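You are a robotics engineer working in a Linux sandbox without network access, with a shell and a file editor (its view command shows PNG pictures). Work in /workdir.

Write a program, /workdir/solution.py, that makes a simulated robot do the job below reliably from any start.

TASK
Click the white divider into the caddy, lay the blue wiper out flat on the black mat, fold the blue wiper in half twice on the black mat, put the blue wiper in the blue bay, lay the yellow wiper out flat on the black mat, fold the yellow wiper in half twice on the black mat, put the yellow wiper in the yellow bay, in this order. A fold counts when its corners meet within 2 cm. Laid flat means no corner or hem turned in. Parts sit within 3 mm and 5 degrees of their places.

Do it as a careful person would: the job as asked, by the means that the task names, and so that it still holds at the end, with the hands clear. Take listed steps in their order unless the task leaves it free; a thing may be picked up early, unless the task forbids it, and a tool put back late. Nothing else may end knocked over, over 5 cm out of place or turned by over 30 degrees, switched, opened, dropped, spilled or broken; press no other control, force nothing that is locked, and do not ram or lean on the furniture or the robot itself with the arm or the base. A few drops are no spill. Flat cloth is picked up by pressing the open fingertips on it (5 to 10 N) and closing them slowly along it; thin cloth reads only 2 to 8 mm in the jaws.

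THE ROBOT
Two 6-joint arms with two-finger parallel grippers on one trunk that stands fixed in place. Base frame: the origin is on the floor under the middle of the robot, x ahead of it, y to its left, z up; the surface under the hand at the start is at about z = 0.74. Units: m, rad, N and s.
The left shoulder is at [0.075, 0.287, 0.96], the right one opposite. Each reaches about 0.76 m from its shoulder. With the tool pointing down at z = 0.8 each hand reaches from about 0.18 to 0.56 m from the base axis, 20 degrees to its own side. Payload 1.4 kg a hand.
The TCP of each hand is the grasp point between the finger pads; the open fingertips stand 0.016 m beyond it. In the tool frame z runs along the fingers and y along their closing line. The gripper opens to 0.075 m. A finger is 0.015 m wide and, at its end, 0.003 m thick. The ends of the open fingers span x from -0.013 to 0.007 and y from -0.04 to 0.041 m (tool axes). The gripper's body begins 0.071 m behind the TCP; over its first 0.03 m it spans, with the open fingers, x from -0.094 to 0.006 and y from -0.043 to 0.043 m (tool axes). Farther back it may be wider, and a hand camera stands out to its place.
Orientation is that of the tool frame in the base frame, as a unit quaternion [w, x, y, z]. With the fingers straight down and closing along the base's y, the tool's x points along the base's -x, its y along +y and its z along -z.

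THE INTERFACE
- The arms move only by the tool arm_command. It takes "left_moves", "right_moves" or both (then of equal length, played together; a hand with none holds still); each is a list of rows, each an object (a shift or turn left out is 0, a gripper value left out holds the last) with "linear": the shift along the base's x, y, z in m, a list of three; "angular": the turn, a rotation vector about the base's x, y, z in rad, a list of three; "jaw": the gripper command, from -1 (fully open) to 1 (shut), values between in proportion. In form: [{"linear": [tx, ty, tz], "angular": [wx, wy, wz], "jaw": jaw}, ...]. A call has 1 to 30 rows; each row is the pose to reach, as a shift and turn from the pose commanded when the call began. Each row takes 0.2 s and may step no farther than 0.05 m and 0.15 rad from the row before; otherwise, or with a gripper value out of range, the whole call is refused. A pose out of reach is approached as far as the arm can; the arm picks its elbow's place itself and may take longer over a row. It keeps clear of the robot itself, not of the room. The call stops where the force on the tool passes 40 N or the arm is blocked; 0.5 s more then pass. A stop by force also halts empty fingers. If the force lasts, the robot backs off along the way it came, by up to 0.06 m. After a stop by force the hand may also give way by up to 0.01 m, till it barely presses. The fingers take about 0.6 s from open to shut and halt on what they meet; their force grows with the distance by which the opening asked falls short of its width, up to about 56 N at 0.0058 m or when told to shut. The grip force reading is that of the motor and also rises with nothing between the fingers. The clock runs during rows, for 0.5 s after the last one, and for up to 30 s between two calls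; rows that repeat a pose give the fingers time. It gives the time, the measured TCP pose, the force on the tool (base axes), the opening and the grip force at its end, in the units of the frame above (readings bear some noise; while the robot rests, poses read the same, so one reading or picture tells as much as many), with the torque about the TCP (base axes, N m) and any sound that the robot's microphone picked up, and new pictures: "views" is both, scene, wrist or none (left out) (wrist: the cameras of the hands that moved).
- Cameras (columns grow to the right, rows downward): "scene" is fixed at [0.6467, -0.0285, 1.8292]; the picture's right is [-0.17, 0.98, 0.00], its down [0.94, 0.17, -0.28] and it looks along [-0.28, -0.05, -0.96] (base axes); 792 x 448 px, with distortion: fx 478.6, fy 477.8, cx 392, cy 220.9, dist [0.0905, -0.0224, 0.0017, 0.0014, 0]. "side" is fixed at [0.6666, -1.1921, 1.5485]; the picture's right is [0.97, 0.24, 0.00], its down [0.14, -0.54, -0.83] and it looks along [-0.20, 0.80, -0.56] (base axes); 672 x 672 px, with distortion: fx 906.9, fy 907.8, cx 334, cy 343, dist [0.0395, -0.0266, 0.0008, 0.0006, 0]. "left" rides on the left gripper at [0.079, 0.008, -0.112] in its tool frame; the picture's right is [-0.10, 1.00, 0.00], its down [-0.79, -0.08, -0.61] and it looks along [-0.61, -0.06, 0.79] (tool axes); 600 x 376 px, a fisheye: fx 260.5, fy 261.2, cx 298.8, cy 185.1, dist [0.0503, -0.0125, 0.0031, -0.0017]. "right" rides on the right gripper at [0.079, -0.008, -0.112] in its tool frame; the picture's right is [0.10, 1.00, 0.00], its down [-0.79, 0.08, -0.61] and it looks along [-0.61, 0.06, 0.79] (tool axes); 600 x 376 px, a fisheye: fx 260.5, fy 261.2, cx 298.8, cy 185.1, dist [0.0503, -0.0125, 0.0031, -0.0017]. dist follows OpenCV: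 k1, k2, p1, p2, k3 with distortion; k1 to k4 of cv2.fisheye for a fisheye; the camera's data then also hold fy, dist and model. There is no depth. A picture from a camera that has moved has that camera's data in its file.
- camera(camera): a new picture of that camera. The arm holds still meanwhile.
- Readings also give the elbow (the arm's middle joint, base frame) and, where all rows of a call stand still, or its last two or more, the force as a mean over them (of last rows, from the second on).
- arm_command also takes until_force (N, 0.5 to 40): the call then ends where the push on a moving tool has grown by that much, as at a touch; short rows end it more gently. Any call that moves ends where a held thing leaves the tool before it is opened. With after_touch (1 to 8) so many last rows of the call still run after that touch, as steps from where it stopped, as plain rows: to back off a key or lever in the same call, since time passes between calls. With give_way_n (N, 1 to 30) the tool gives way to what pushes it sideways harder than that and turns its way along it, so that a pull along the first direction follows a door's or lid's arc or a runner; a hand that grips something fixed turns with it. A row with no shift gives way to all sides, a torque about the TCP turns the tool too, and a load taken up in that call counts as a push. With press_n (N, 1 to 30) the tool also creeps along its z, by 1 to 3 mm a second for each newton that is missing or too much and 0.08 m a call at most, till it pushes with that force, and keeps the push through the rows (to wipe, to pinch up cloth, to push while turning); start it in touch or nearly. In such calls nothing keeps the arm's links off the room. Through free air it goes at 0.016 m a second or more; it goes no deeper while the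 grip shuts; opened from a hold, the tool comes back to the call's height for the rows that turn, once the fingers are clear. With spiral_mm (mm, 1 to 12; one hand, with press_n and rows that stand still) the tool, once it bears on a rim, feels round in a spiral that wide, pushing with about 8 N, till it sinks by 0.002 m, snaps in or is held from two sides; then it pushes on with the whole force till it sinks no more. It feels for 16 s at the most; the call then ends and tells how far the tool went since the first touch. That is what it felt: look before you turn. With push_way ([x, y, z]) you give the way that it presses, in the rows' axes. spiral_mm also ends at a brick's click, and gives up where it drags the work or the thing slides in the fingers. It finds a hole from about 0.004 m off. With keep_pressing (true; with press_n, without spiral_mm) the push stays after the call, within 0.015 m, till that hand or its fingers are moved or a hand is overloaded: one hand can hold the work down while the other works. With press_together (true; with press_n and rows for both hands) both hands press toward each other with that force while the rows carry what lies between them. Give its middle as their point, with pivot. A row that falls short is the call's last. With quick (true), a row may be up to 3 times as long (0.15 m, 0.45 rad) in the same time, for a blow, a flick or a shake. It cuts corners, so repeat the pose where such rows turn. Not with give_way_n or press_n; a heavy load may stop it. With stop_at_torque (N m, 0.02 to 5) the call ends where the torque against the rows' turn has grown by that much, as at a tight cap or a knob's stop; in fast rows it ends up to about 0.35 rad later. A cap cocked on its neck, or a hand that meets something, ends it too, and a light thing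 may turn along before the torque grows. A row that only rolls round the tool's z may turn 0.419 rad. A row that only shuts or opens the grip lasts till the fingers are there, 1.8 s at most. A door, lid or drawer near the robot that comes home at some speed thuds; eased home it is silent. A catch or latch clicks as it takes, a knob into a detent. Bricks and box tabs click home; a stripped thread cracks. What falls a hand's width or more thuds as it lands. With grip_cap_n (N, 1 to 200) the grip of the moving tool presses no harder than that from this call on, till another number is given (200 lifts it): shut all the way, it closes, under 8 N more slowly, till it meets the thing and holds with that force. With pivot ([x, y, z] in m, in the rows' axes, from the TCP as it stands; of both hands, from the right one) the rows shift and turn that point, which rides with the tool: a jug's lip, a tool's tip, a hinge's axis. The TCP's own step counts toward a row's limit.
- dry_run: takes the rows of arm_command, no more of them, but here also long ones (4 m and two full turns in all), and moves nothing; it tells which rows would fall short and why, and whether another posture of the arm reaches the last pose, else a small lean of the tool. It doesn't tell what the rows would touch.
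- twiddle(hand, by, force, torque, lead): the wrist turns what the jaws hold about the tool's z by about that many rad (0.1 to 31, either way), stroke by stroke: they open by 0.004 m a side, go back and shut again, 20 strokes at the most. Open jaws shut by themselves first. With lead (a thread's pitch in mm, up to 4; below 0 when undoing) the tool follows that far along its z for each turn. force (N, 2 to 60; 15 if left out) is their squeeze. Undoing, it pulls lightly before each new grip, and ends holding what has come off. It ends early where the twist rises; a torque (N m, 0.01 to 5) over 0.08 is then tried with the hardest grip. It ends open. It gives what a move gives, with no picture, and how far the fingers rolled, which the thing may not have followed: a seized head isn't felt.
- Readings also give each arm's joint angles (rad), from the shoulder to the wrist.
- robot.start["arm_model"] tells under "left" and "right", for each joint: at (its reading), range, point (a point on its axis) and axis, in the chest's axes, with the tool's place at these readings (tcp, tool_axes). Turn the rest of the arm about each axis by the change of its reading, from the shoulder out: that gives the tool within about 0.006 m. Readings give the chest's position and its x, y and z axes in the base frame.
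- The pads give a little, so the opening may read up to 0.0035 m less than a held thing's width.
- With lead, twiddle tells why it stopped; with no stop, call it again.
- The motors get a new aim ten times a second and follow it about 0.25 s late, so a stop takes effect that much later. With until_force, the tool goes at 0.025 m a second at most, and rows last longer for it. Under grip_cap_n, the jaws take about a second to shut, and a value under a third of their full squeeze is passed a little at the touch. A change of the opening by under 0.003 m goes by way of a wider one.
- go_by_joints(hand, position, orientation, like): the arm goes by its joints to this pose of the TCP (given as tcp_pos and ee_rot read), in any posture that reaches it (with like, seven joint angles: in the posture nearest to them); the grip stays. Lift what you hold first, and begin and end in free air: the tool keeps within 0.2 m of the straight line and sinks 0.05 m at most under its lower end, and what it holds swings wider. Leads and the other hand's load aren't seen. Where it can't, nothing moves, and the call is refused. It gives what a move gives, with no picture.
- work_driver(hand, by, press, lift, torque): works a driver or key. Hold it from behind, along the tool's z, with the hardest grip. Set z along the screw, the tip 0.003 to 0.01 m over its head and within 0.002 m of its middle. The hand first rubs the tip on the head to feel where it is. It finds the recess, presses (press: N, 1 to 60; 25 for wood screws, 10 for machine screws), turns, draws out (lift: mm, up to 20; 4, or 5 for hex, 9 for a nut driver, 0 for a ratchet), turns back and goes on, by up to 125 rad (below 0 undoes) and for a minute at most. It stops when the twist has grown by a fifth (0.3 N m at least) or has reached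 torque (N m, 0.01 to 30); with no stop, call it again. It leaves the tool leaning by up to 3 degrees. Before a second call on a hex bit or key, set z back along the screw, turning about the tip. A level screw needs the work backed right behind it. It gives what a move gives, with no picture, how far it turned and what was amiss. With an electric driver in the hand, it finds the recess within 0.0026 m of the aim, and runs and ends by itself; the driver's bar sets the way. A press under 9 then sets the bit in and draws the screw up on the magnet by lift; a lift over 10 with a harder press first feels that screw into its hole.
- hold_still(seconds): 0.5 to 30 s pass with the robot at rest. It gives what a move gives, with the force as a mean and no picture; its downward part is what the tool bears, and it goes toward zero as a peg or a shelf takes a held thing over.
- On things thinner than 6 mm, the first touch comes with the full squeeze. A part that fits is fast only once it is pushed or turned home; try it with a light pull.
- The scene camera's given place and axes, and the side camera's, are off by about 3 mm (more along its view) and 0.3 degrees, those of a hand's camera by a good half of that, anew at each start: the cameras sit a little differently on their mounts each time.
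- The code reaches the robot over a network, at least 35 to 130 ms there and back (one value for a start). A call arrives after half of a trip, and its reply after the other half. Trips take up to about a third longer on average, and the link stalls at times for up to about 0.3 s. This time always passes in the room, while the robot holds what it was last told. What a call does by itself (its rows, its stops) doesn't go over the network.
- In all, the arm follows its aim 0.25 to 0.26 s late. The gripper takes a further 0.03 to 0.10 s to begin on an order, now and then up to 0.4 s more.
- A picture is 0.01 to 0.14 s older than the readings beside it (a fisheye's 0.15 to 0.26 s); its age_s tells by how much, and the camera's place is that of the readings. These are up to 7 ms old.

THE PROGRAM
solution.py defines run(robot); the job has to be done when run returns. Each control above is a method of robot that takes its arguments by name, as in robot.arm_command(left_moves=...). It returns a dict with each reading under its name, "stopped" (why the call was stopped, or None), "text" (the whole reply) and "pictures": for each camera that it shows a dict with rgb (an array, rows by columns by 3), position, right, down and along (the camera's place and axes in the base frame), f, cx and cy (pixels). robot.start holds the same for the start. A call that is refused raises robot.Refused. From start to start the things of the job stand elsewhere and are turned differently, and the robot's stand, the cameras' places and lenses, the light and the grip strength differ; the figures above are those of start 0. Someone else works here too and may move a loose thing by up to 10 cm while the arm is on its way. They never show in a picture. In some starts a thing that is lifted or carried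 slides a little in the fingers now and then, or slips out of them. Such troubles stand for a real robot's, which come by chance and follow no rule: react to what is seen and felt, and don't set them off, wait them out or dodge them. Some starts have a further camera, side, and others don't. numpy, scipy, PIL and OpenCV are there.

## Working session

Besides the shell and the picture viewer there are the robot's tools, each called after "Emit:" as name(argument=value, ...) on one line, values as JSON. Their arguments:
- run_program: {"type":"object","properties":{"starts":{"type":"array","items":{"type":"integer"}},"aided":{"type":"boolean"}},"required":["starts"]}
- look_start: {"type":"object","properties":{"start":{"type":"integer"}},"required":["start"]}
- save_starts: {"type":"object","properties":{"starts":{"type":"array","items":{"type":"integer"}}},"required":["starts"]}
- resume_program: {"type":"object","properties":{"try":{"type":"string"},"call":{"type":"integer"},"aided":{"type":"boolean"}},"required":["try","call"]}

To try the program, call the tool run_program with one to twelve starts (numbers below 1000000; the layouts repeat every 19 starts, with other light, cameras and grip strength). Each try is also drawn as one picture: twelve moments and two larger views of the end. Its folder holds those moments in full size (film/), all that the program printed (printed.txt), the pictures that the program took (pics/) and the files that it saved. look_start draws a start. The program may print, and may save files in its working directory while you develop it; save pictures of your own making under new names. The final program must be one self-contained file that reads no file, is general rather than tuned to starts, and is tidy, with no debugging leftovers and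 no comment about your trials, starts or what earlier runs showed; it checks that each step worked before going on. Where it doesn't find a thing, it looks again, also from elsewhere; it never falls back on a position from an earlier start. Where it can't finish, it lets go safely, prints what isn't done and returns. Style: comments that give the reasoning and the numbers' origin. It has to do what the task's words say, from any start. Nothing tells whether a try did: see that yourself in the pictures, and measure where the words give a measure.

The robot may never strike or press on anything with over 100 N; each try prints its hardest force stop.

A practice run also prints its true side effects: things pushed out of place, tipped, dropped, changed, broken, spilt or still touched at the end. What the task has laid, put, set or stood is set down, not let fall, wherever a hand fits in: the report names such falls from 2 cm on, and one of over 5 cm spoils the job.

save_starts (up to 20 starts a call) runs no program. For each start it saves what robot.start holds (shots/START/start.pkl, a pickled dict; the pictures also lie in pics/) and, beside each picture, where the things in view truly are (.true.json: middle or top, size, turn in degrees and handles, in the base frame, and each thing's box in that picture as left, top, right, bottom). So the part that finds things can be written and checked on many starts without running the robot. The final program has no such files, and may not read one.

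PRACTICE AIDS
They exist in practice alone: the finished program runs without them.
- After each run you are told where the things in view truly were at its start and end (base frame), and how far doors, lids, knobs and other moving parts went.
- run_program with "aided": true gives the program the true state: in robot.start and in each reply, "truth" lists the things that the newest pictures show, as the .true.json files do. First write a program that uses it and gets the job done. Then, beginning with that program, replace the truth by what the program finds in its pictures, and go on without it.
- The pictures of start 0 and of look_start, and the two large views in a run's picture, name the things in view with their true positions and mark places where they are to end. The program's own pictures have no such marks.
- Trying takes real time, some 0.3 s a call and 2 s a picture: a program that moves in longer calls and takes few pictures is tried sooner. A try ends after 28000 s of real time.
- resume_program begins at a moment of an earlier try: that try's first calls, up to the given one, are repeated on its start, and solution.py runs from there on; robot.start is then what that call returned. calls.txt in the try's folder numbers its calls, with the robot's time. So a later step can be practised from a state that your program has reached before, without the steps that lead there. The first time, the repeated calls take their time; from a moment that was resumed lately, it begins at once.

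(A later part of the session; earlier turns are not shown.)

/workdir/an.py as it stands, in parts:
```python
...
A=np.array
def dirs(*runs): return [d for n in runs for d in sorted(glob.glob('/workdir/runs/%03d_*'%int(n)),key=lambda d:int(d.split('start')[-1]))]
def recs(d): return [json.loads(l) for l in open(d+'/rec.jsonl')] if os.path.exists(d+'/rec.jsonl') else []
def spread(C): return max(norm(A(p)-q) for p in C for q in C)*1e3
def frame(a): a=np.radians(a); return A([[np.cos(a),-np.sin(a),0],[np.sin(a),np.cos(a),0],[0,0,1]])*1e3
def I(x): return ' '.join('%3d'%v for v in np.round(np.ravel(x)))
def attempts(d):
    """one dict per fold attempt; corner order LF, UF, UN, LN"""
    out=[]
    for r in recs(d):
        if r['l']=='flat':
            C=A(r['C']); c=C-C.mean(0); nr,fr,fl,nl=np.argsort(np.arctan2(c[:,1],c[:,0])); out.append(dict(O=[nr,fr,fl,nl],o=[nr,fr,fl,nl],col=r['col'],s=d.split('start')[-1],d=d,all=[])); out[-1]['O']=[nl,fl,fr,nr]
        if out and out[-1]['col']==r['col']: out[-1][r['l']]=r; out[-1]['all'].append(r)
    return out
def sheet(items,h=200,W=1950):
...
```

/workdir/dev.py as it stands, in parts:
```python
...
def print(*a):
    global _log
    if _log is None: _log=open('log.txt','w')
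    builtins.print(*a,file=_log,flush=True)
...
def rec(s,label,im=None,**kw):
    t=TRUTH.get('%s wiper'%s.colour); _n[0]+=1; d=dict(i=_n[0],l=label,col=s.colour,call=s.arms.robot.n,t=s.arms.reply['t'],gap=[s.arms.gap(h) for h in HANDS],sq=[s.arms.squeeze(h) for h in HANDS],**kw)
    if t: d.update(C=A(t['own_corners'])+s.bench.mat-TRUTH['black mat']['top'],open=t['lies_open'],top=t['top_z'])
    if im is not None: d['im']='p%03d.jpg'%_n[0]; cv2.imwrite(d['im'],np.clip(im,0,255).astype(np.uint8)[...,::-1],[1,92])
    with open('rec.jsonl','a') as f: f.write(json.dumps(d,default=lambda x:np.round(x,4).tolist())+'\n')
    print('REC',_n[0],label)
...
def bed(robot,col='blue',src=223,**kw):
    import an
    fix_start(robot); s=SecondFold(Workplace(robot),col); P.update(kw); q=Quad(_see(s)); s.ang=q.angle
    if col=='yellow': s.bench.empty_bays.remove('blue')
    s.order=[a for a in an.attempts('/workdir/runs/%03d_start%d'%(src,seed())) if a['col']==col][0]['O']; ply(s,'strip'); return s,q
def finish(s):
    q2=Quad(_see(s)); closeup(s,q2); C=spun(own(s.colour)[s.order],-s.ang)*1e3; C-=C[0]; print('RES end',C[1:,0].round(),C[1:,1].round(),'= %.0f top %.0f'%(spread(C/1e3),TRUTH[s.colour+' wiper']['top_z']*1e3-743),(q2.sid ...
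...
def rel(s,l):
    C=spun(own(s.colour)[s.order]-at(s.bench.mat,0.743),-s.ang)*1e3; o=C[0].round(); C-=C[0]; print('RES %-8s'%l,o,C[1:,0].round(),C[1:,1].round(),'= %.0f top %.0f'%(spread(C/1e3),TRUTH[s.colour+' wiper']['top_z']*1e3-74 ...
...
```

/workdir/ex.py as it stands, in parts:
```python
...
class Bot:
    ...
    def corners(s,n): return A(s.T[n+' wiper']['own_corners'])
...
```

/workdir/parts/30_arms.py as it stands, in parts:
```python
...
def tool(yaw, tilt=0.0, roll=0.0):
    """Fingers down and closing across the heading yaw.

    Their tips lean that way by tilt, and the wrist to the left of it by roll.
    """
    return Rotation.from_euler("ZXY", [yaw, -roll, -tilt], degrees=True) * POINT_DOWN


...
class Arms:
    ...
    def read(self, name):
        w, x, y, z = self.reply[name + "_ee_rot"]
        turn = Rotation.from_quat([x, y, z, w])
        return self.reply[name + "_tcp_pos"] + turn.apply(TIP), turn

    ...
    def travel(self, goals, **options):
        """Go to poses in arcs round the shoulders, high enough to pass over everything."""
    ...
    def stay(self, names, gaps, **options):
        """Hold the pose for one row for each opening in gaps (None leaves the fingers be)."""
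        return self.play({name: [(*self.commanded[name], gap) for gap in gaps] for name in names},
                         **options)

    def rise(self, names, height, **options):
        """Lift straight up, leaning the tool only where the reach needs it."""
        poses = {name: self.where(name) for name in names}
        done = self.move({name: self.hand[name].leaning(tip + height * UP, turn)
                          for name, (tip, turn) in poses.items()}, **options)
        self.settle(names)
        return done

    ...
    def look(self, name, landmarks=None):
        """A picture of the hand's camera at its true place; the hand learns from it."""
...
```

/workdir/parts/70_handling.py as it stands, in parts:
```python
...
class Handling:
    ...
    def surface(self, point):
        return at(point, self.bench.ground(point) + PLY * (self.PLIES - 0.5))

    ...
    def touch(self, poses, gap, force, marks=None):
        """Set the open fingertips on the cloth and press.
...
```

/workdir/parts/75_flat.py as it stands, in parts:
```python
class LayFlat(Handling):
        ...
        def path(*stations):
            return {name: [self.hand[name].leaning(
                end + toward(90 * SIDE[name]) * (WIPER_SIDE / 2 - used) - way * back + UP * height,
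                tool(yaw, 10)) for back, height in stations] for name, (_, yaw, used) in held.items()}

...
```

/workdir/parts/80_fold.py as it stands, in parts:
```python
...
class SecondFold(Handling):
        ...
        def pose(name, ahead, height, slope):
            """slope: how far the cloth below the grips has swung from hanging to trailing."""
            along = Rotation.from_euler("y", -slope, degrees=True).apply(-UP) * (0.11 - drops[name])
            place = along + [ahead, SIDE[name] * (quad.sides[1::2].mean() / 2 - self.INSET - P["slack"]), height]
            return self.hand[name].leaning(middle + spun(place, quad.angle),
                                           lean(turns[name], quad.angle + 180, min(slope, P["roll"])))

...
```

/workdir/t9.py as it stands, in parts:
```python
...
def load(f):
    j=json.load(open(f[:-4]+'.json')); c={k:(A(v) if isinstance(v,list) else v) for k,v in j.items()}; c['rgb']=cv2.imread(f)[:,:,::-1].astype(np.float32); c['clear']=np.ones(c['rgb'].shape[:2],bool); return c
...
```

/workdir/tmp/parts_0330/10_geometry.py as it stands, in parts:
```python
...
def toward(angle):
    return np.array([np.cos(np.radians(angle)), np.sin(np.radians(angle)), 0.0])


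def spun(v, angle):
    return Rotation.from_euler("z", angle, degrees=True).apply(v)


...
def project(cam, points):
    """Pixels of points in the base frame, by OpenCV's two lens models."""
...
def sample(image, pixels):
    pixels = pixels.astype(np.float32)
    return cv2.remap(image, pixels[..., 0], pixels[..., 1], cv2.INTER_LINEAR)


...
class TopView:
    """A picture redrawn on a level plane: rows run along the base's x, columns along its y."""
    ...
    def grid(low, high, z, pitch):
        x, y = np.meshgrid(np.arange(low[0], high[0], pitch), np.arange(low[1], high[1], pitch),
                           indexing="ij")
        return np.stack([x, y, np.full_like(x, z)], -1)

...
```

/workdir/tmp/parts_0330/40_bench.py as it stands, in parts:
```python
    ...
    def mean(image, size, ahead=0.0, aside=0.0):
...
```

View /workdir/tmp/a.png

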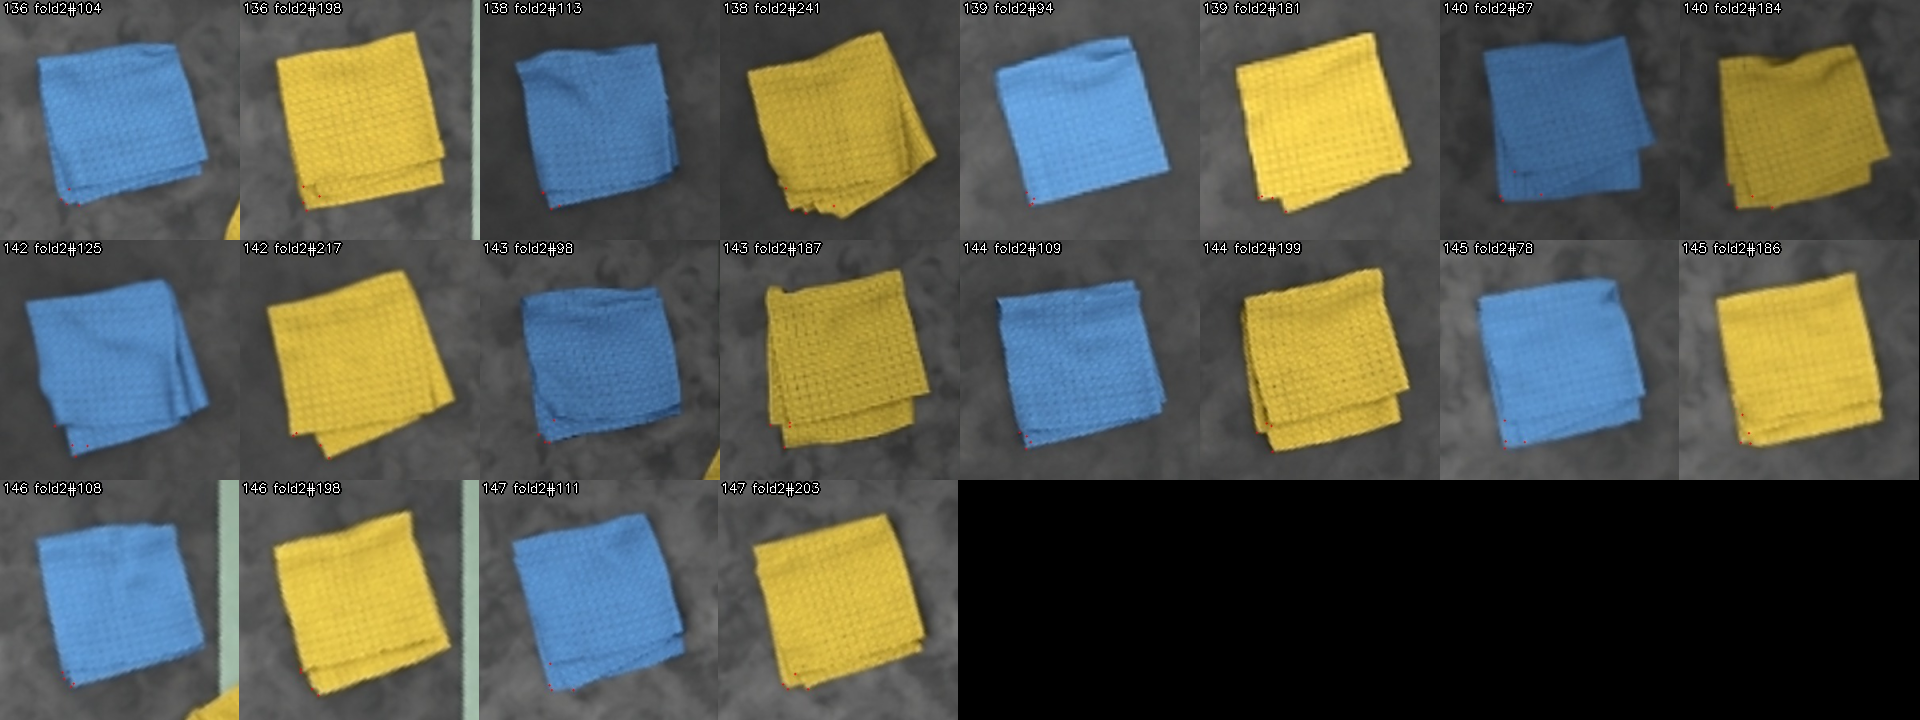

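```bash
cd /workdir && python3 an.py flats 240 && cat >> an.py <<'E'
E
python3 - <<'E'
import sys; sys.path.insert(0,'/workdir')
from an import *
print('per stage: upper-lower shift far,near | length lower | tip z, inset, F')
for d in dirs(240):
    for a in attempts(d):
        if 'taut_r' not in a: continue
        B=frame(a['strip']['angle']); g=lambda r:A(r['C'])[a['O']]@B; V=re.search('VARIANT '+a['col']+' (.)',open(d+'/log.txt').read())[1]
        t=[r for r in a['all'] if r['l']=='tips_r' and r['gap'][1]>0.02]; S0=g(a['strip']); o=V+' '+a['s']+a['col'][0]
        for r in (t[-1],a['ruck'],a['taut_r']): D=g(r)-S0; o+=' |'+I(D[:,0])
        H=g(a['hung2']); o+=' | hung'+I(H[0,2]-H[1:,2])+' lat'+I(H[1:,1]-H[0,1])+' sep'+I([H[0,0]-H[3,0]])
        T=A(t[-1]['tip'])@B; R=A(a['ruck']['tip'])@B; L=A(a['ruck']['ltip'])@B; o+=' | in'+I([T[1]-S0[[0,3],1].mean(),T[1]-S0[[1,2],1].mean(),L[1]-R[1]])+' z'+I([T[2]-743,R[2]-743,L[2]-743])+' gap'+I(A(a['taut_r']['gap'])*1e4)
        print(o)
E
python3 an.py show 240 all 'ruck' 260
```

```text
04:12:43
136: (31)T(47)H(k13 b17 w7 s-16)30(k4 b17 w4 s-9)21(k2 b17 w3 s-6)20(k1 b17 w3 s-7)20(k0 b17 w2 s-5)20(k0 b18 w3 s-4) // (35)T(72)H(k23 b32 w19 s-18)30(k8 b22 w9 s-9)21(k-2 b24 w2 s-3) // 
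137: (28)H(k16 b63 w18 s1)30(k4 b69 w17 s-3)21(k0 b69 w19 s-4)21(k0 b69 w19 s-5)30(k2 b70 w18 s-3)21(k1 b69 w18 s-5)30(k1 b65 w12 s-5)21(k-1 b71 w17 s-8)21(k2 b69 w15 s-8)H(k20 b64 w22 s3)21(k6 b66 w10 s-8)30(k3 b67 w18 s-5)21(k2 b67 w14 s-7)30(k4 b65 w15 s-4)21(k4 b65 w11 s-6)21
138: (31)T!(31)T(41)H(k15 b16 w7 s-13)30(k4 b17 w3 s-8)21(k1 b17 w2 s-6)20(k1 b16 w2 s-6)20(k1 b17 w3 s-5)20(k0 b15 w2 s-5) // (30)T(49)H(72)H(74)H!(52)H(k20 b25 w7 s-5)30(k12 b26 w11 s-4)21(k8 b24 w7 s-2) // 
139: (30)T(36)H(k47 b30 w37 s-15)H(k37 b21 w15 s-4)21(k5 b17 w5 s4)30(k2 b17 w7 s1) // (33)T(69)H(k13 b18 w4 s17)21(k8 b19 w2 s8)30(k4 b19 w2 s7) // 
140: (24)T(38)H(k7 b26 w5 s-9)30(k4 b24 w4 s-6)21(k1 b22 w2 s-6)20(k0 b20 w3 s-3) // (34)T!(31)T(58)H(k22 b17 w20 s21)21(k4 b17 w3 s6)30(k1 b18 w2 s6) // 
141: 
142: (31)T!(30)T!(30)T!(29)H(80)H(k46 b63 w41 s-9)H(k16 b24 w12 s-15)30(k8 b22 w8 s-6)21(k1 b20 w5 s-3) // (33)T(67)H(k5 b21 w3 s12)21(k1 b19 w2 s7)30(k-3 b18 w3 s5) // 
143: (30)H!(28)T(41)H(k25 b46 w15 s-21)30(k10 b32 w8 s-13)21(k6 b24 w6 s-9)20(k4 b22 w5 s-2) // (33)T(60)H(k20 b17 w11 s14)21(k6 b16 w6 s6)30(k0 b17 w2 s5) // 
144: (30)T(42)H(k11 b18 w11 s-15)30(k3 b18 w5 s-9)21(k1 b19 w4 s-8)20(k2 b17 w3 s-6)20(k3 b19 w3 s-5)20(k4 b19 w4 s-6) // (33)T(60)H(k12 b18 w7 s13)21(k3 b19 w4 s5)30(k1 b17 w2 s5) // 
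145: (28)H(k5 b19 w4 s-11)30(k1 b19 w3 s-6)21(k-1 b20 w3 s-3) // (36)T(68)H(75)T(84)H(k12 b20 w6 s-4)30(k4 b20 w2 s-2)21(k3 b19 w3 s-1) // 
146: (29)H!(28)T!(26)T(41)H(k12 b22 w7 s-8)30(k3 b19 w4 s-8)21(k-1 b17 w4 s-6)20(k2 b18 w3 s-2) // (27)T(64)H(k20 b20 w15 s-5)21(k6 b17 w5 s-4)30(k1 b17 w2 s0) // 
147: (30)T!(30)T!(30)H(63)H(k35 b22 w12 s-22)30(k7 b17 w7 s-10)21(k3 b16 w3 s-5)20(k3 b15 w3 s-3) // (34)T(82)H(k9 b16 w3 s1)21(k4 b16 w3 s0)30(k4 b16 w2 s0) // 
per stage: upper-lower shift far,near | length lower | tip z, inset, F
0 136b |  0   0   1   0 |-24 -25  27  27 |-29 -35  33  32 | hung-17  -1   4 lat -6 -17 -11 sep 19 | in 17  17 103 z  3   2   7 gap 38  48
2 136y | -1  -1   0   0 |-18 -22  24  24 |-19 -29  25  26 | hung-19  10  17 lat-18  -9 -13 sep 10 | in 17  17 107 z  3   2   7 gap 30  38
2 138b |  0   0   0   0 |-17 -21  23  23 |-22 -37  33  33 | hung-18   2   5 lat -6   8  14 sep 12 | in 14  14 109 z  1   0   6 gap 31  64
0 138y |  0   0   0   0 |-16 -23  27  20 |-15 -25  30  22 | hung-26  15  25 lat  0  19  38 sep 23 | in 13  12 104 z  0  -1   7 gap 32  34
3 139b |  0   0   1   1 |-25 -25  29  29 |-24 -23  37  37 | hung -7  -6  -3 lat  1   2   4 sep 17 | in 17  18 109 z  7   6   9 gap 30  42
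1 139y |  0   1   0   0 |-27 -28  30  30 |-32 -36  35  31 | hung -9  12  29 lat-11  13  19 sep 10 | in 17  19 106 z  7   6   8 gap 22  53
0 140b |  0   0   0   1 |-19 -30  30  30 |-17 -33  27  28 | hung-37   1   2 lat-30 -44 -39 sep 22 | in 15  15 109 z  6   5   8 gap 27  33
3 140y |  0   0   1   1 |-16 -24  29  23 |-12 -26  31  20 | hung-21 -24  -1 lat-21 -27 -27 sep 28 | in 17  17 106 z  6   4   8 gap 21  33
2 142b |  0   0   0   0 |-18 -23  22  21 |-17 -35  25  18 | hung-37   2   3 lat-16   1  14 sep 41 | in 16  19 100 z  4   4   8 gap 32  32
1 142y |  0   0   0   1 |-25 -28  31  26 |-31 -34  35  28 | hung -6  27  39 lat-10  23  24 sep 11 | in 18  18 106 z  4   3   8 gap 31  52
3 143b |  0   0   0   0 |-17 -25  27  27 |-21 -34  35  35 | hung-23   2   6 lat  7  -6   0 sep 23 | in 18  13 103 z  7   6   9 gap 68  40
2 143y | -1   0   0   0 |-24 -23  23  22 |-34 -36  31  24 | hung -7   7  28 lat-14 -17 -12 sep 22 | in 17  18 106 z  7   6   9 gap 21  42
0 144b | -1   0   1   1 |-23 -24  29  29 |-29 -37  36  35 | hung-25  -4   0 lat -3  10   9 sep  1 | in 20  17 106 z  7   6   6 gap 32  36
1 144y |  0   0   1   1 |-26 -26  30  30 |-30 -31  35  32 | hung-10  11  25 lat -8 -14  -2 sep -3 | in 20  21 107 z  7   6   6 gap 26  96
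1 145b |  0   0   0   0 |-19 -28  27  20 |-18 -28  29  19 | hung-32   5   7 lat-16 -15 -18 sep 22 | in 16   9 107 z  4   2   7 gap 35  47
2 145y |  0   0   0   0 |-21 -20  23  23 |-24 -29  24  24 | hung-26  15  11 lat -2  -7   1 sep 23 | in 10  17 105 z  3   2   7 gap 25  38
2 146b |  0   0   0   0 |-20 -20  24  24 |-23 -31  34  34 | hung-17   0   2 lat -6  -3   2 sep  9 | in 15  16 105 z  9   8   7 gap 20  88
3 146y |  0   0   0   0 |-22 -23  26  23 |-29 -29  23  22 | hung-10  27  28 lat  1   8  14 sep 19 | in 19  19 104 z  9   8   7 gap 25  43
3 147b |  0  -1   0   2 |-17 -23  26  20 |-17 -32  26  18 | hung-36   0   0 lat-15 -20 -22 sep 11 | in 18  10 103 z  4   3   6 gap 35  31
0 147y |  0   0   1   1 |-21 -24  28  28 |-26 -34  35  35 | hung-22   2   4 lat-12 -14 -14 sep 14 | in 19  21 100 z  3   3   5 gap 80  50
04:12:43
```

View /workdir/tmp/a.png

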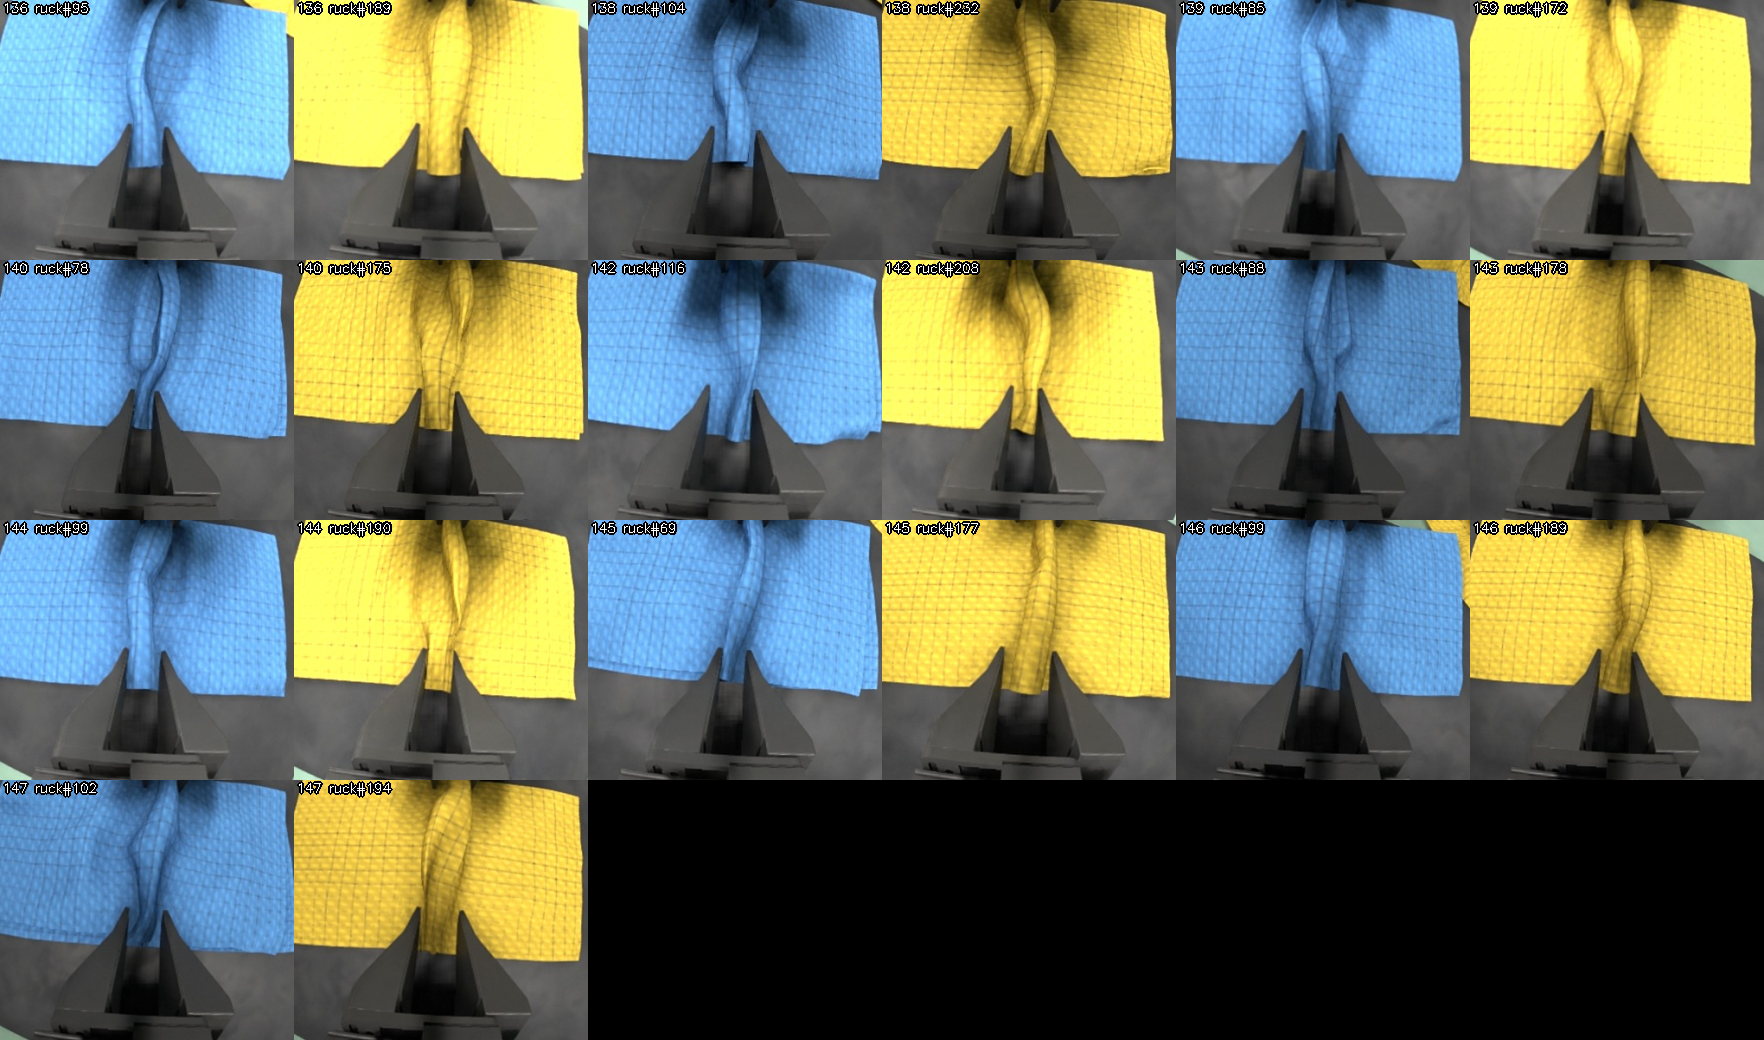

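```bash
cd /workdir && cat > solution.py <<'E'
import sys; sys.path.insert(0,'/workdir')
from dev import *
@guard
def run(robot):
    s,q=bed(robot,'blue',240); a=s.arms; rel(s,'start'); u,v=toward(q.angle),toward(q.angle+90)
    def sideview(l):
        k=q.corners[:2].mean(0)
        a.travel({'right':(at(k+v*0.03,MAT_Z+0.035),tool(q.angle+90,38))},gap=OPEN,views='wrist'); c=a.look('right'); rec(s,l,c['rgb'][0:260,60:540]*1.4)
    sideview('side')
    s.PLIES=4; s.outline=None
    for ahead in (0.008,0.025):
        p=s.surface(q.corners[0]+u*ahead+v*0.025)
        s.touch({'right':s.hand['right'].pose(p+0.012*UP,q.angle,0)},0.025,8); a.stay(['right'],[None]*5,press_n=10); rel(s,'pressed'); a.rise(['right'],0.05,views='wrist'); rel(s,'up')
    sideview('side'); finish(s)
E
grep -n "REC.*\(fold2\|close\)" runs/240_start146/log.txt | head; python3 - <<'E'
import sys; sys.path.insert(0,'/workdir')
from an import *
for d in dirs(240):
    print([(a['s']+a['col'][0],a['fold2']['call'],[r['call'] for r in a['all'] if r['l']=='stow']) for a in attempts(d) if 'fold2' in a])
E
```

```text
221:REC 26 fold2
225:REC 27 close
391:REC 54 fold2
395:REC 55 close
[('136b', 104, [108, 114, 127]), ('136y', 198, [202, 208, 221])]
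[]
[('138b', 113, [117, 123, 136]), ('138y', 241, [245, 251, 264])]
[('139b', 94, [98, 104, 116]), ('139y', 181, [185, 191, 204])]
[('140b', 87, [91, 97, 109]), ('140y', 184, [188, 194, 207])]
[]
[('142b', 125, [129, 135, 147]), ('142y', 217, [221, 227, 240])]
[('143b', 98, [102, 108, 122]), ('143y', 187, [191, 197, 211])]
[('144b', 109, [113, 119, 132]), ('144y', 199, [203, 209, 221])]
[('145b', 78, [82, 88, 101]), ('145y', 186, [190, 196, 209])]
[('146b', 108, [112, 118, 131]), ('146y', 198, [202, 208, 221])]
[('147b', 111, [115, 121, 133]), ('147y', 203, [207, 213, 226])]
```

Emit:
resume_program(try="240_start146", call=108, aided=true)

```text
start 146: the program ran to its end; ended at 394 s after 19 calls; force stops 0; side effects: none; picture: runs/241_start146/film.png
truly, at the start (base frame, m): white divider middle [0.445, -0.379, 0.771], turned -2.0 degrees; blue wiper middle [0.338, 0.187, 0.762], its own corners [[0.276, 0.274, 0.741], [0.312, 0.191, 0.741], [0.335, 0.076, 0.744], [0.413, 0.261, 0.743]], 30% lying open; black mat top [0.47, -0.14, 0.743], turned -90.0 degrees; blue bay top [0.356, -0.51, 0.744], turned -90.0 degrees; yellow wiper middle [0.592, 0.119, 0.759], its own corners [[0.548, 0.188, 0.741], [0.638, 0.135, 0.741], [0.677, 0.041, 0.744], [0.482, 0.132, 0.741]], 33% lying open; yellow bay top [0.544, -0.51, 0.744], turned -90.0 degrees; wiper caddy middle [0.45, -0.51, 0.758], turned -90.0 degrees
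truly, at the end (base frame, m): white divider middle [0.45, -0.51, 0.775], turned -90.0 degrees; blue wiper middle [0.421, -0.044, 0.748], its own corners [[0.507, -0.09, 0.745], [0.504, -0.088, 0.744], [0.499, -0.097, 0.745], [0.493, -0.098, 0.747]], 26% lying open; black mat top [0.47, -0.14, 0.743], turned -90.0 degrees; blue bay top [0.356, -0.51, 0.744], turned -90.0 degrees; yellow wiper middle [0.596, 0.117, 0.759], its own corners [[0.548, 0.188, 0.741], [0.638, 0.135, 0.741], [0.677, 0.042, 0.744], [0.491, 0.104, 0.741]], 29% lying open; yellow bay top [0.544, -0.51, 0.744], turned -90.0 degrees; folded blue t-shirt middle [0.452, 0.751, 0.769], turned -89.0 degrees; folded blue t-shirt middle [0.46, 0.742, 0.749], turned -91.0 degrees; wiper caddy middle [0.45, -0.51, 0.758], turned -90.0 degrees
```

```bash
cd /workdir && ./res 241; python3 an.py runs 241 . 390
```

```text
241_start146
RES strip   gap 34 z 182 | m  16  -7 | len   2 eL -494 eR -1016 | lat  -6  -5   3 top 26 span 1131 inset -377
RES start    [45. 45.  2.] [-16.  -9.  -2.] [-6. -5.  3.] = 17 top 26
RES pressed  [45. 45.  2.] [-16.  -9.  -2.] [-6. -5.  3.] = 17 top 26
RES up       [45. 45.  2.] [-16.  -9.  -2.] [-6. -5.  3.] = 17 top 26
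RES pressed  [45. 45.  2.] [-16.  -9.  -2.] [-6. -5.  3.] = 17 top 26
RES up       [45. 45.  2.] [-15.  -9.  -2.] [-5. -5.  3.] = 16 top 26
RES end [-15.  -9.  -2.] [-5. -5.  3.] = 16 top 26 [156. 148. 132. 139.]
04:18:53
04:18:53
```

View /workdir/tmp/a.png

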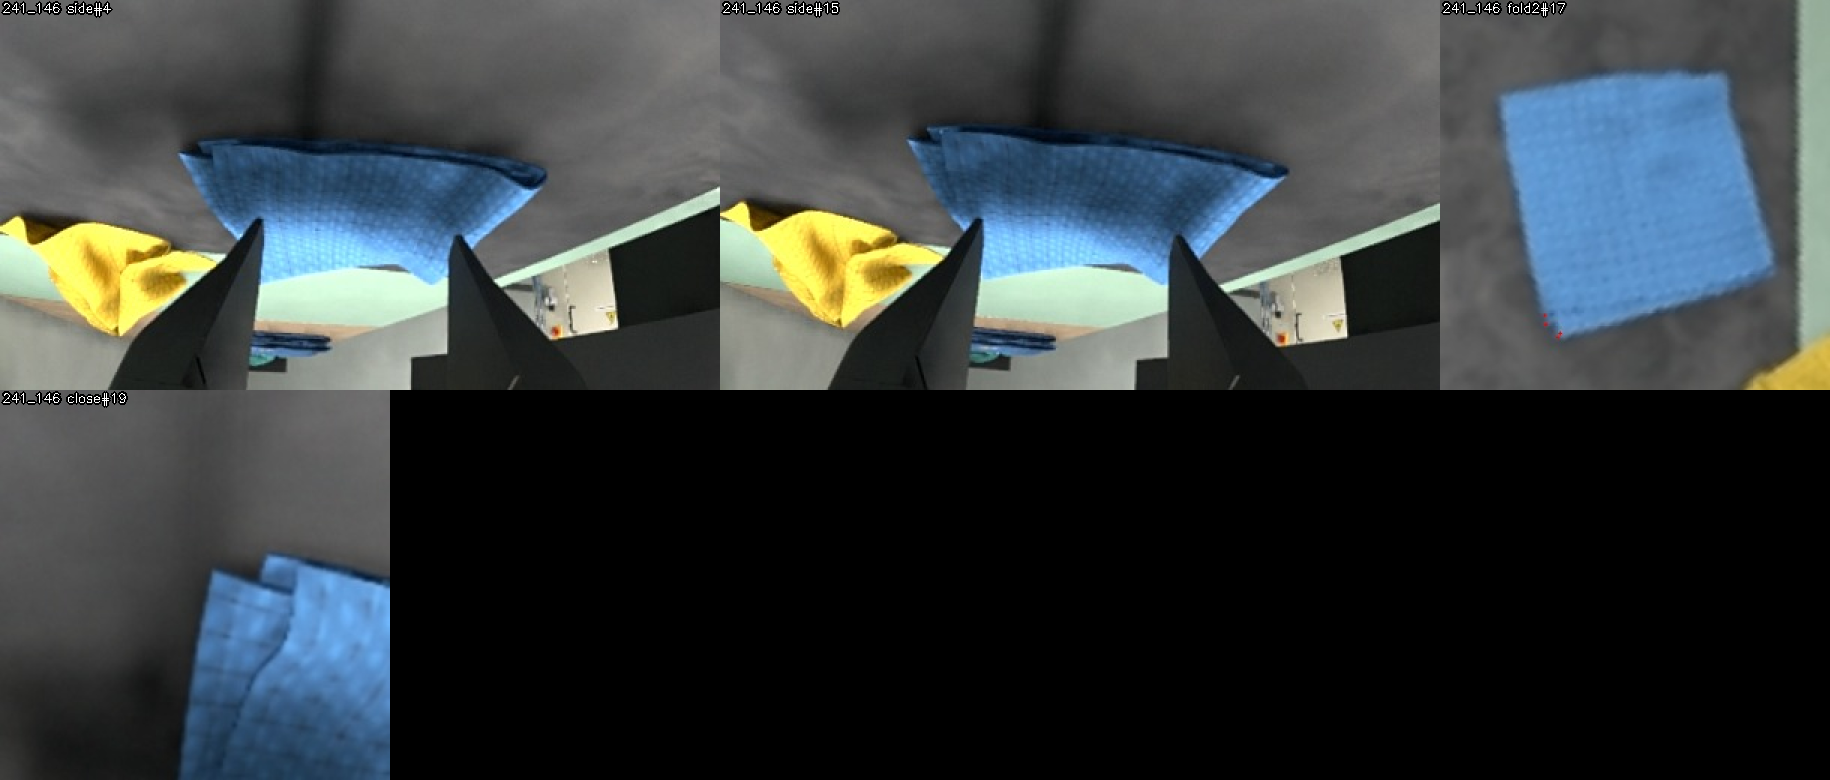

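```bash
cd /workdir && cat > tmp/closeups.py <<'E'
import sys; sys.path.insert(0,'/workdir')
import an, dev, pickle, glob, cv2, numpy as np
from dev import *
import builtins
it=[]
for d in an.dirs(*sys.argv[1].split(',')):
    for a in an.attempts(d):
        if 'close' not in a: continue
        r=a['close']; cam,T,b=pickle.load(open(glob.glob(d+'/k%03d_*'%r['i'])[0],'rb')); k=A(r['Q'])[1]; ang=a['fold2']['angle']
        g=spun(TopView.grid((-0.06,-0.03),(0.03,0.06),0,0.0003).reshape(-1,3),ang).reshape(300,300,3)+at(k,0.749)
        im=np.clip(sample(cam['rgb'],project(cam,g))*1.4,0,255).astype(np.uint8)
        for c,col in zip(A(r['C'])[a['O']],[(0,255,0),(255,0,0),(255,0,255),(255,255,255)]):
            c=mix(cam['position'],c,(cam['position'][2]-0.749)/(cam['position'][2]-c[2])); p=(spun(c-k,-ang)[:2]+(0.06,0.03))/0.0003; cv2.circle(im,(int(p[1]),int(p[0])),2,col,-1)
        it.append((np.ascontiguousarray(im[...,::-1]),'%s%s %.0f'%(a['s'],a['col'][0],an.spread(r['C']))))
builtins.print(spun(cam['position']-k,-ang))
an.sheet(it,270)
E
python3 tmp/closeups.py 240; sed -n 1,75p runs/240_start141/log.txt | grep -v 'look r' | cut -c1-150 | tail -42; cp tmp/a.png tmp/b.png; python3 an.py show 240 137 see 215
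```

```text
[ 0.0022 -0.0754  0.1187]
TEST plate [-0.7599  1.4056  0.    ] -90.83198941399246 0.48822861909866333
#14 lab/seat/press_home/stay t53(+2.8) | r [0.451, -0.4103, 0.8239] F[-0.71, 0.2, 0.72] gap 13.1 g59
#15 lab/seat/press_home/stay t56(+3.9) | r [0.451, -0.4094, 0.7892] F[-0.59, -0.02, 3.93] gap 13.1 g59
      >> the right tool went since the first touch: [0.0001, -0.0001, -0.0008]
      >> heard: snap
      >> stopped in row 10 (right hand): it sank and bears again, or is held from two sides; the commanded pose is now the measured one
#16 lab/seat/press_home/stay t59(+2.2) | r [0.4505, -0.4093, 0.7869] F[-2.38, -0.85, 17.99] gap 13.1 g59
TEST depth -0.003026077240968039  snap 
#17 lab/let_go t61(+2.0) | r [0.4509, -0.4099, 0.7812] F[-0.16, -0.4, 4.14] gap 40.0 g0
#18 lab/let_go/rise/glide t63(+1.9) | r [0.4514, -0.4095, 0.8168] F[0.19, -0.01, -1.21] gap 40.0 g0
TEST plate [ 0.2 -3.8  0. ] -89.75157445258598 0.16851255297660828
Divider: it is not in its slots; starting over.
#19 overview/park/travel/glide t67(+4.8) | r [0.1139, -0.57, 0.9427] F[0.3, -2.07, 0.29] gap 40.0 g0
TEST bar [0.524 0.144 0.801] 5.0 0.1810106635093689
#21 te/viewpoints/travel/glide t82(+14.2) | r [0.3615, -0.2947, 0.949] F[-1.56, 0.47, -0.8] gap 74.8 g0
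TEST bar [0.568 0.151 0.801] -64.0 0.22365926206111908
#22 lab/locate/travel/glide t93(+11.4) | r [0.5737, 0.1342, 0.8586] F[-2.9, -1.9, 0.3] gap 36.0 g0
      >> right hand out of reach, approached as far as the arm can: row 25 (row 25: the arm is stretched; short by 0.003 m and 0.122 rad)
Divider: out of reach; starting over.
#23 overview/park/travel/glide t100(+6.8) | r [0.1665, -0.5701, 0.9355] F[1.0, -3.6, 0.6] gap 36.0 g0
#24 overview/park/travel/glide t102(+1.9) | r [0.1129, -0.5669, 0.9419] F[-0.49, 0.24, -0.07] gap 36.0 g0
TEST bar [0.529 0.142 0.801] 3.0 0.1881941705942154
#26 te/viewpoints/travel/glide t116(+14.3) | r [0.3616, -0.2945, 0.953] F[-1.4, 0.25, -0.67] gap 75.1 g0
TEST bar [0.537 0.254 0.801] 27.0 0.18127180635929108
#27 te/viewpoints/travel/glide t125(+9.4) | r [0.2744, -0.0867, 0.9521] F[0.61, 0.99, 0.3] gap 75.1 g0
TEST bar [ 0.408 -0.321  0.801] -32.0 0.3082984983921051
#28 lab/locate/travel/glide t136(+10.3) | r [0.4134, -0.3166, 0.8636] F[-0.81, 0.02, 0.38] gap 35.9 g0
TEST plate [-9.5158  1.3904  0.    ] -33.0 0.013391354121267796
Divider: it is not there; starting over.
#29 overview/park/travel/glide t140(+4.7) | r [0.1154, -0.5659, 0.9407] F[0.02, -1.26, 0.18] gap 35.9 g0
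TEST bar [0.529 0.142 0.801] 3.0 0.20198902487754822
#31 lab/locate/travel/glide t157(+17.0) | r [0.5194, 0.1433, 0.8621] F[-2.38, -3.24, 0.09] gap 35.9 g0
#32 lab/locate/travel/glide t158(+0.8) | r [0.5195, 0.1433, 0.8621] F[-2.16, -2.76, -0.2] gap 35.9 g0
TEST plate [-43.    -48.757   0.   ] -3.0 0.0
Divider: it is not there; starting over.
#33 overview/park/travel/glide t166(+7.5) | r [0.1122, -0.5659, 0.9401] F[-0.02, -1.88, 0.06] gap 35.9 g0
#34 overview/park/travel/glide t166(+0.8) | r [0.1122, -0.5658, 0.9401] F[0.2, -1.62, 0.41] gap 35.9 g0
TEST bar [0.328 0.332 0.801] 9.0 0.10793550312519073
#36 te/viewpoints/travel/glide t181(+14.3) | r [0.3666, -0.2963, 0.9497] F[-2.03, 0.36, -0.75] gap 74.8 g0
TEST bar [0.569 0.155 0.801] -65.0 0.21240998804569244
#37 lab/locate/travel/glide t193(+11.9) | r [0.5746, 0.1385, 0.8619] F[-3.0, -2.8, 0.8] gap 36.2 g0
      >> right hand out of reach, approached as far as the arm can: row 26 (row 26: the arm is stretched; short by 0.003 m and 0.122 rad)
04:19:26
```

View /workdir/tmp/b.png

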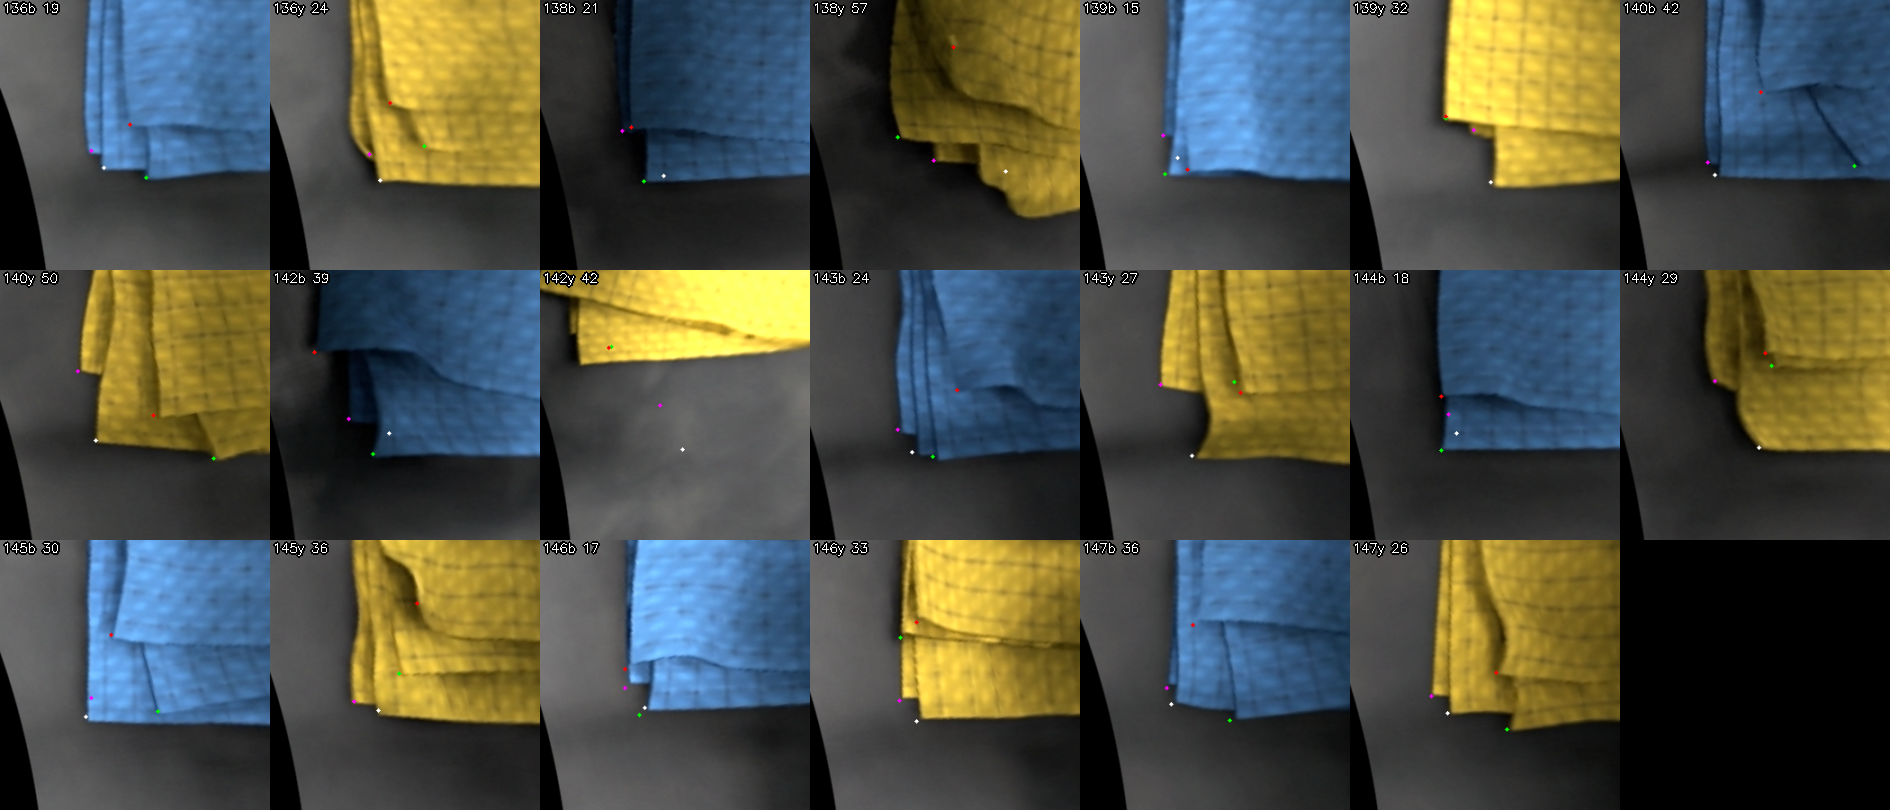

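View /workdir/tmp/a.png

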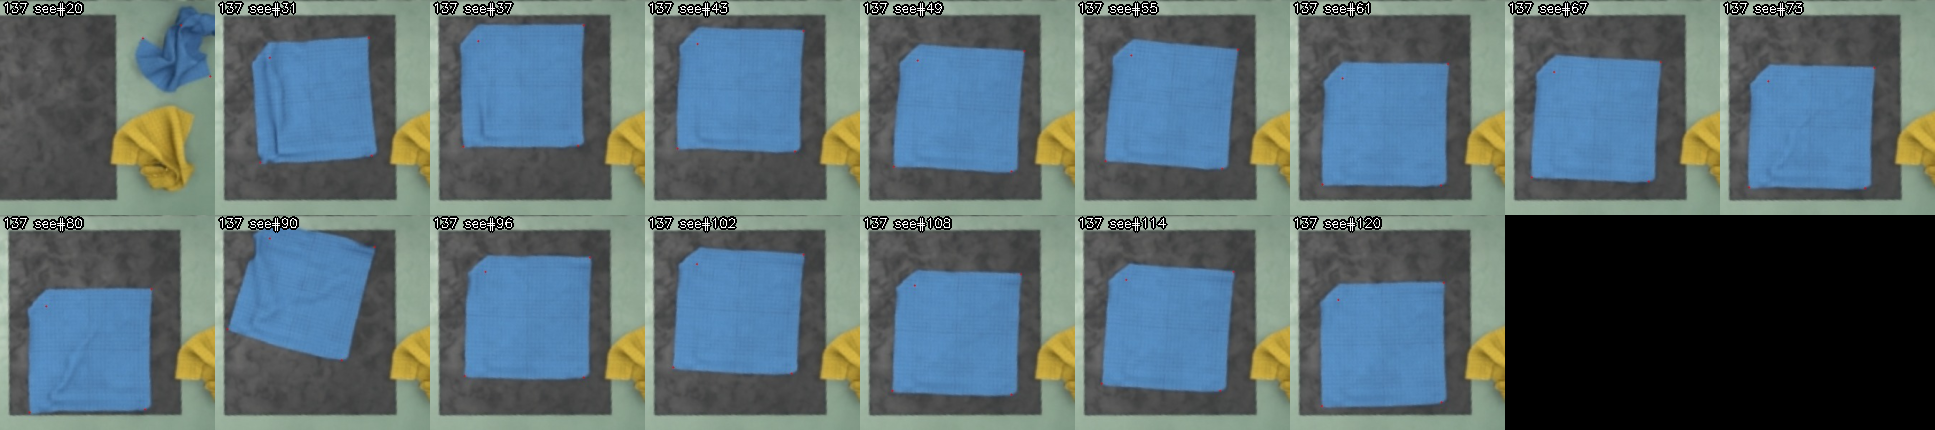

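```bash
cd /workdir && python3 - <<'E'
import sys; sys.path.insert(0,'/workdir')
from an import *
for n in (240,231,223):
  for d in dirs(n):
    for r in recs(d):
        if r['l']=='see' and r['share']>0.85 and max(r['blunt'])>0.036:
            Q=A(r['Q']); i=np.argmax(r['blunt']); C=A(r['C']); c=C[norm(C-Q[i],axis=1).argmin()]; print(d[14:],r['col'][0],r['call'],'corner',i,'b',I([r['blunt'][i]*1e3]),'in',I([norm((c-Q[i])[:2])*1e3]),'z',I([c[2]*1e3-743]),'w',I([r['wav']*1e3]))
E
ls runs/240_start141/pics | head -20; grep -n 'TEST plate' runs/240_*/log.txt | awk -F: '{f[$1]=$0} END{for(k in f) print f[k]}' | cut -c1-110
```

```text
240_start137 b 31 corner 0 b  63 in  50 z   1 w  18
240_start137 b 37 corner 0 b  69 in  53 z   1 w  17
240_start137 b 43 corner 0 b  69 in  54 z   1 w  19
240_start137 b 49 corner 0 b  69 in  54 z   1 w  19
240_start137 b 55 corner 0 b  70 in  54 z   1 w  18
240_start137 b 61 corner 0 b  69 in  55 z   1 w  18
240_start137 b 67 corner 0 b  65 in  52 z   1 w  12
240_start137 b 73 corner 0 b  70 in  53 z   1 w  17
240_start137 b 80 corner 0 b  69 in  53 z   1 w  15
240_start137 b 90 corner 0 b  64 in  60 z   3 w  22
240_start137 b 96 corner 0 b  66 in  50 z   1 w  10
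240_start137 b 102 corner 0 b  67 in  54 z   1 w  18
240_start137 b 108 corner 0 b  67 in  52 z   1 w  14
240_start137 b 114 corner 0 b  65 in  52 z   1 w  15
240_start137 b 120 corner 0 b  65 in  51 z   1 w  11
240_start142 b 66 corner 1 b  63 in  26 z   1 w  41
240_start143 b 46 corner 2 b  46 in  19 z   4 w  15
231_start125 y 278 corner 2 b  37 in  13 z   1 w  21
231_start127 b 96 corner 1 b  41 in  33 z   1 w  30
231_start128 b 39 corner 0 b  41 in  24 z   1 w   8
231_start130 b 36 corner 0 b  41 in  17 z   1 w  24
231_start132 y 169 corner 3 b  44 in  39 z  26 w  26
231_start132 y 201 corner 3 b  36 in  33 z  23 w   7
231_start132 y 213 corner 3 b  40 in  34 z  23 w   7
231_start132 y 223 corner 3 b  36 in  21 z  24 w  15
231_start132 y 229 corner 3 b  40 in  24 z  27 w   6
223_start133 b 69 corner 3 b  44 in  13 z  22 w   5
000_left.json
000_left.png
000_right.json
000_right.png
000_scene.json
000_scene.png
000_side.json
000_side.png
001_scene.json
001_scene.png
002_scene.json
002_scene.png
003_scene.json
003_scene.png
004_scene.json
004_scene.png
005_right.json
005_right.png
007_right.json
007_right.png
runs/240_start147/log.txt:32:TEST plate [ 0.2 -0.6  0. ] -90.49347323401823 0.38835668563842773
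runs/240_start138/log.txt:38:TEST plate [-1.1599 -0.1923  0.    ] -90.96194427697334 0.5433125495910645
runs/240_start146/log.txt:44:TEST plate [-1.1599 -0.5976  0.    ] -90.64414285995528 0.46623802185058594
runs/240_start137/log.txt:41:TEST plate [-0.7599 -0.5951  0.    ] -90.79022298862557 0.34926095604896545
runs/240_start145/log.txt:38:TEST plate [-0.7599 -0.5958  0.    ] -90.75167357022521 0.38053661584854126
runs/240_start136/log.txt:38:TEST plate [-1.1599 -0.5937  0.    ] -90.87698592905149 0.4873713552951813
runs/240_start144/log.txt:52:TEST plate [ 0.2 -0.2  0. ] -90.15565402177856 0.5567449331283569
runs/240_start143/log.txt:35:TEST plate [ 0.2 -0.6  0. ] -89.86085371003772 0.52436363697052
runs/240_start142/log.txt:35:TEST plate [-0.7599 -0.1959  0.    ] -90.74695908204527 0.5646287202835083
runs/240_start141/log.txt:88:TEST plate [-1.0805 -0.4754  0.    ] -28.0 0.018049461767077446
runs/240_start140/log.txt:29:TEST plate [-0.2 -0.6  0. ] -90.20780866738104 0.5656130909919739
runs/240_start139/log.txt:35:TEST plate [-0.7599 -0.5913  0.    ] -91.0167389761578 0.40872326493263245
```

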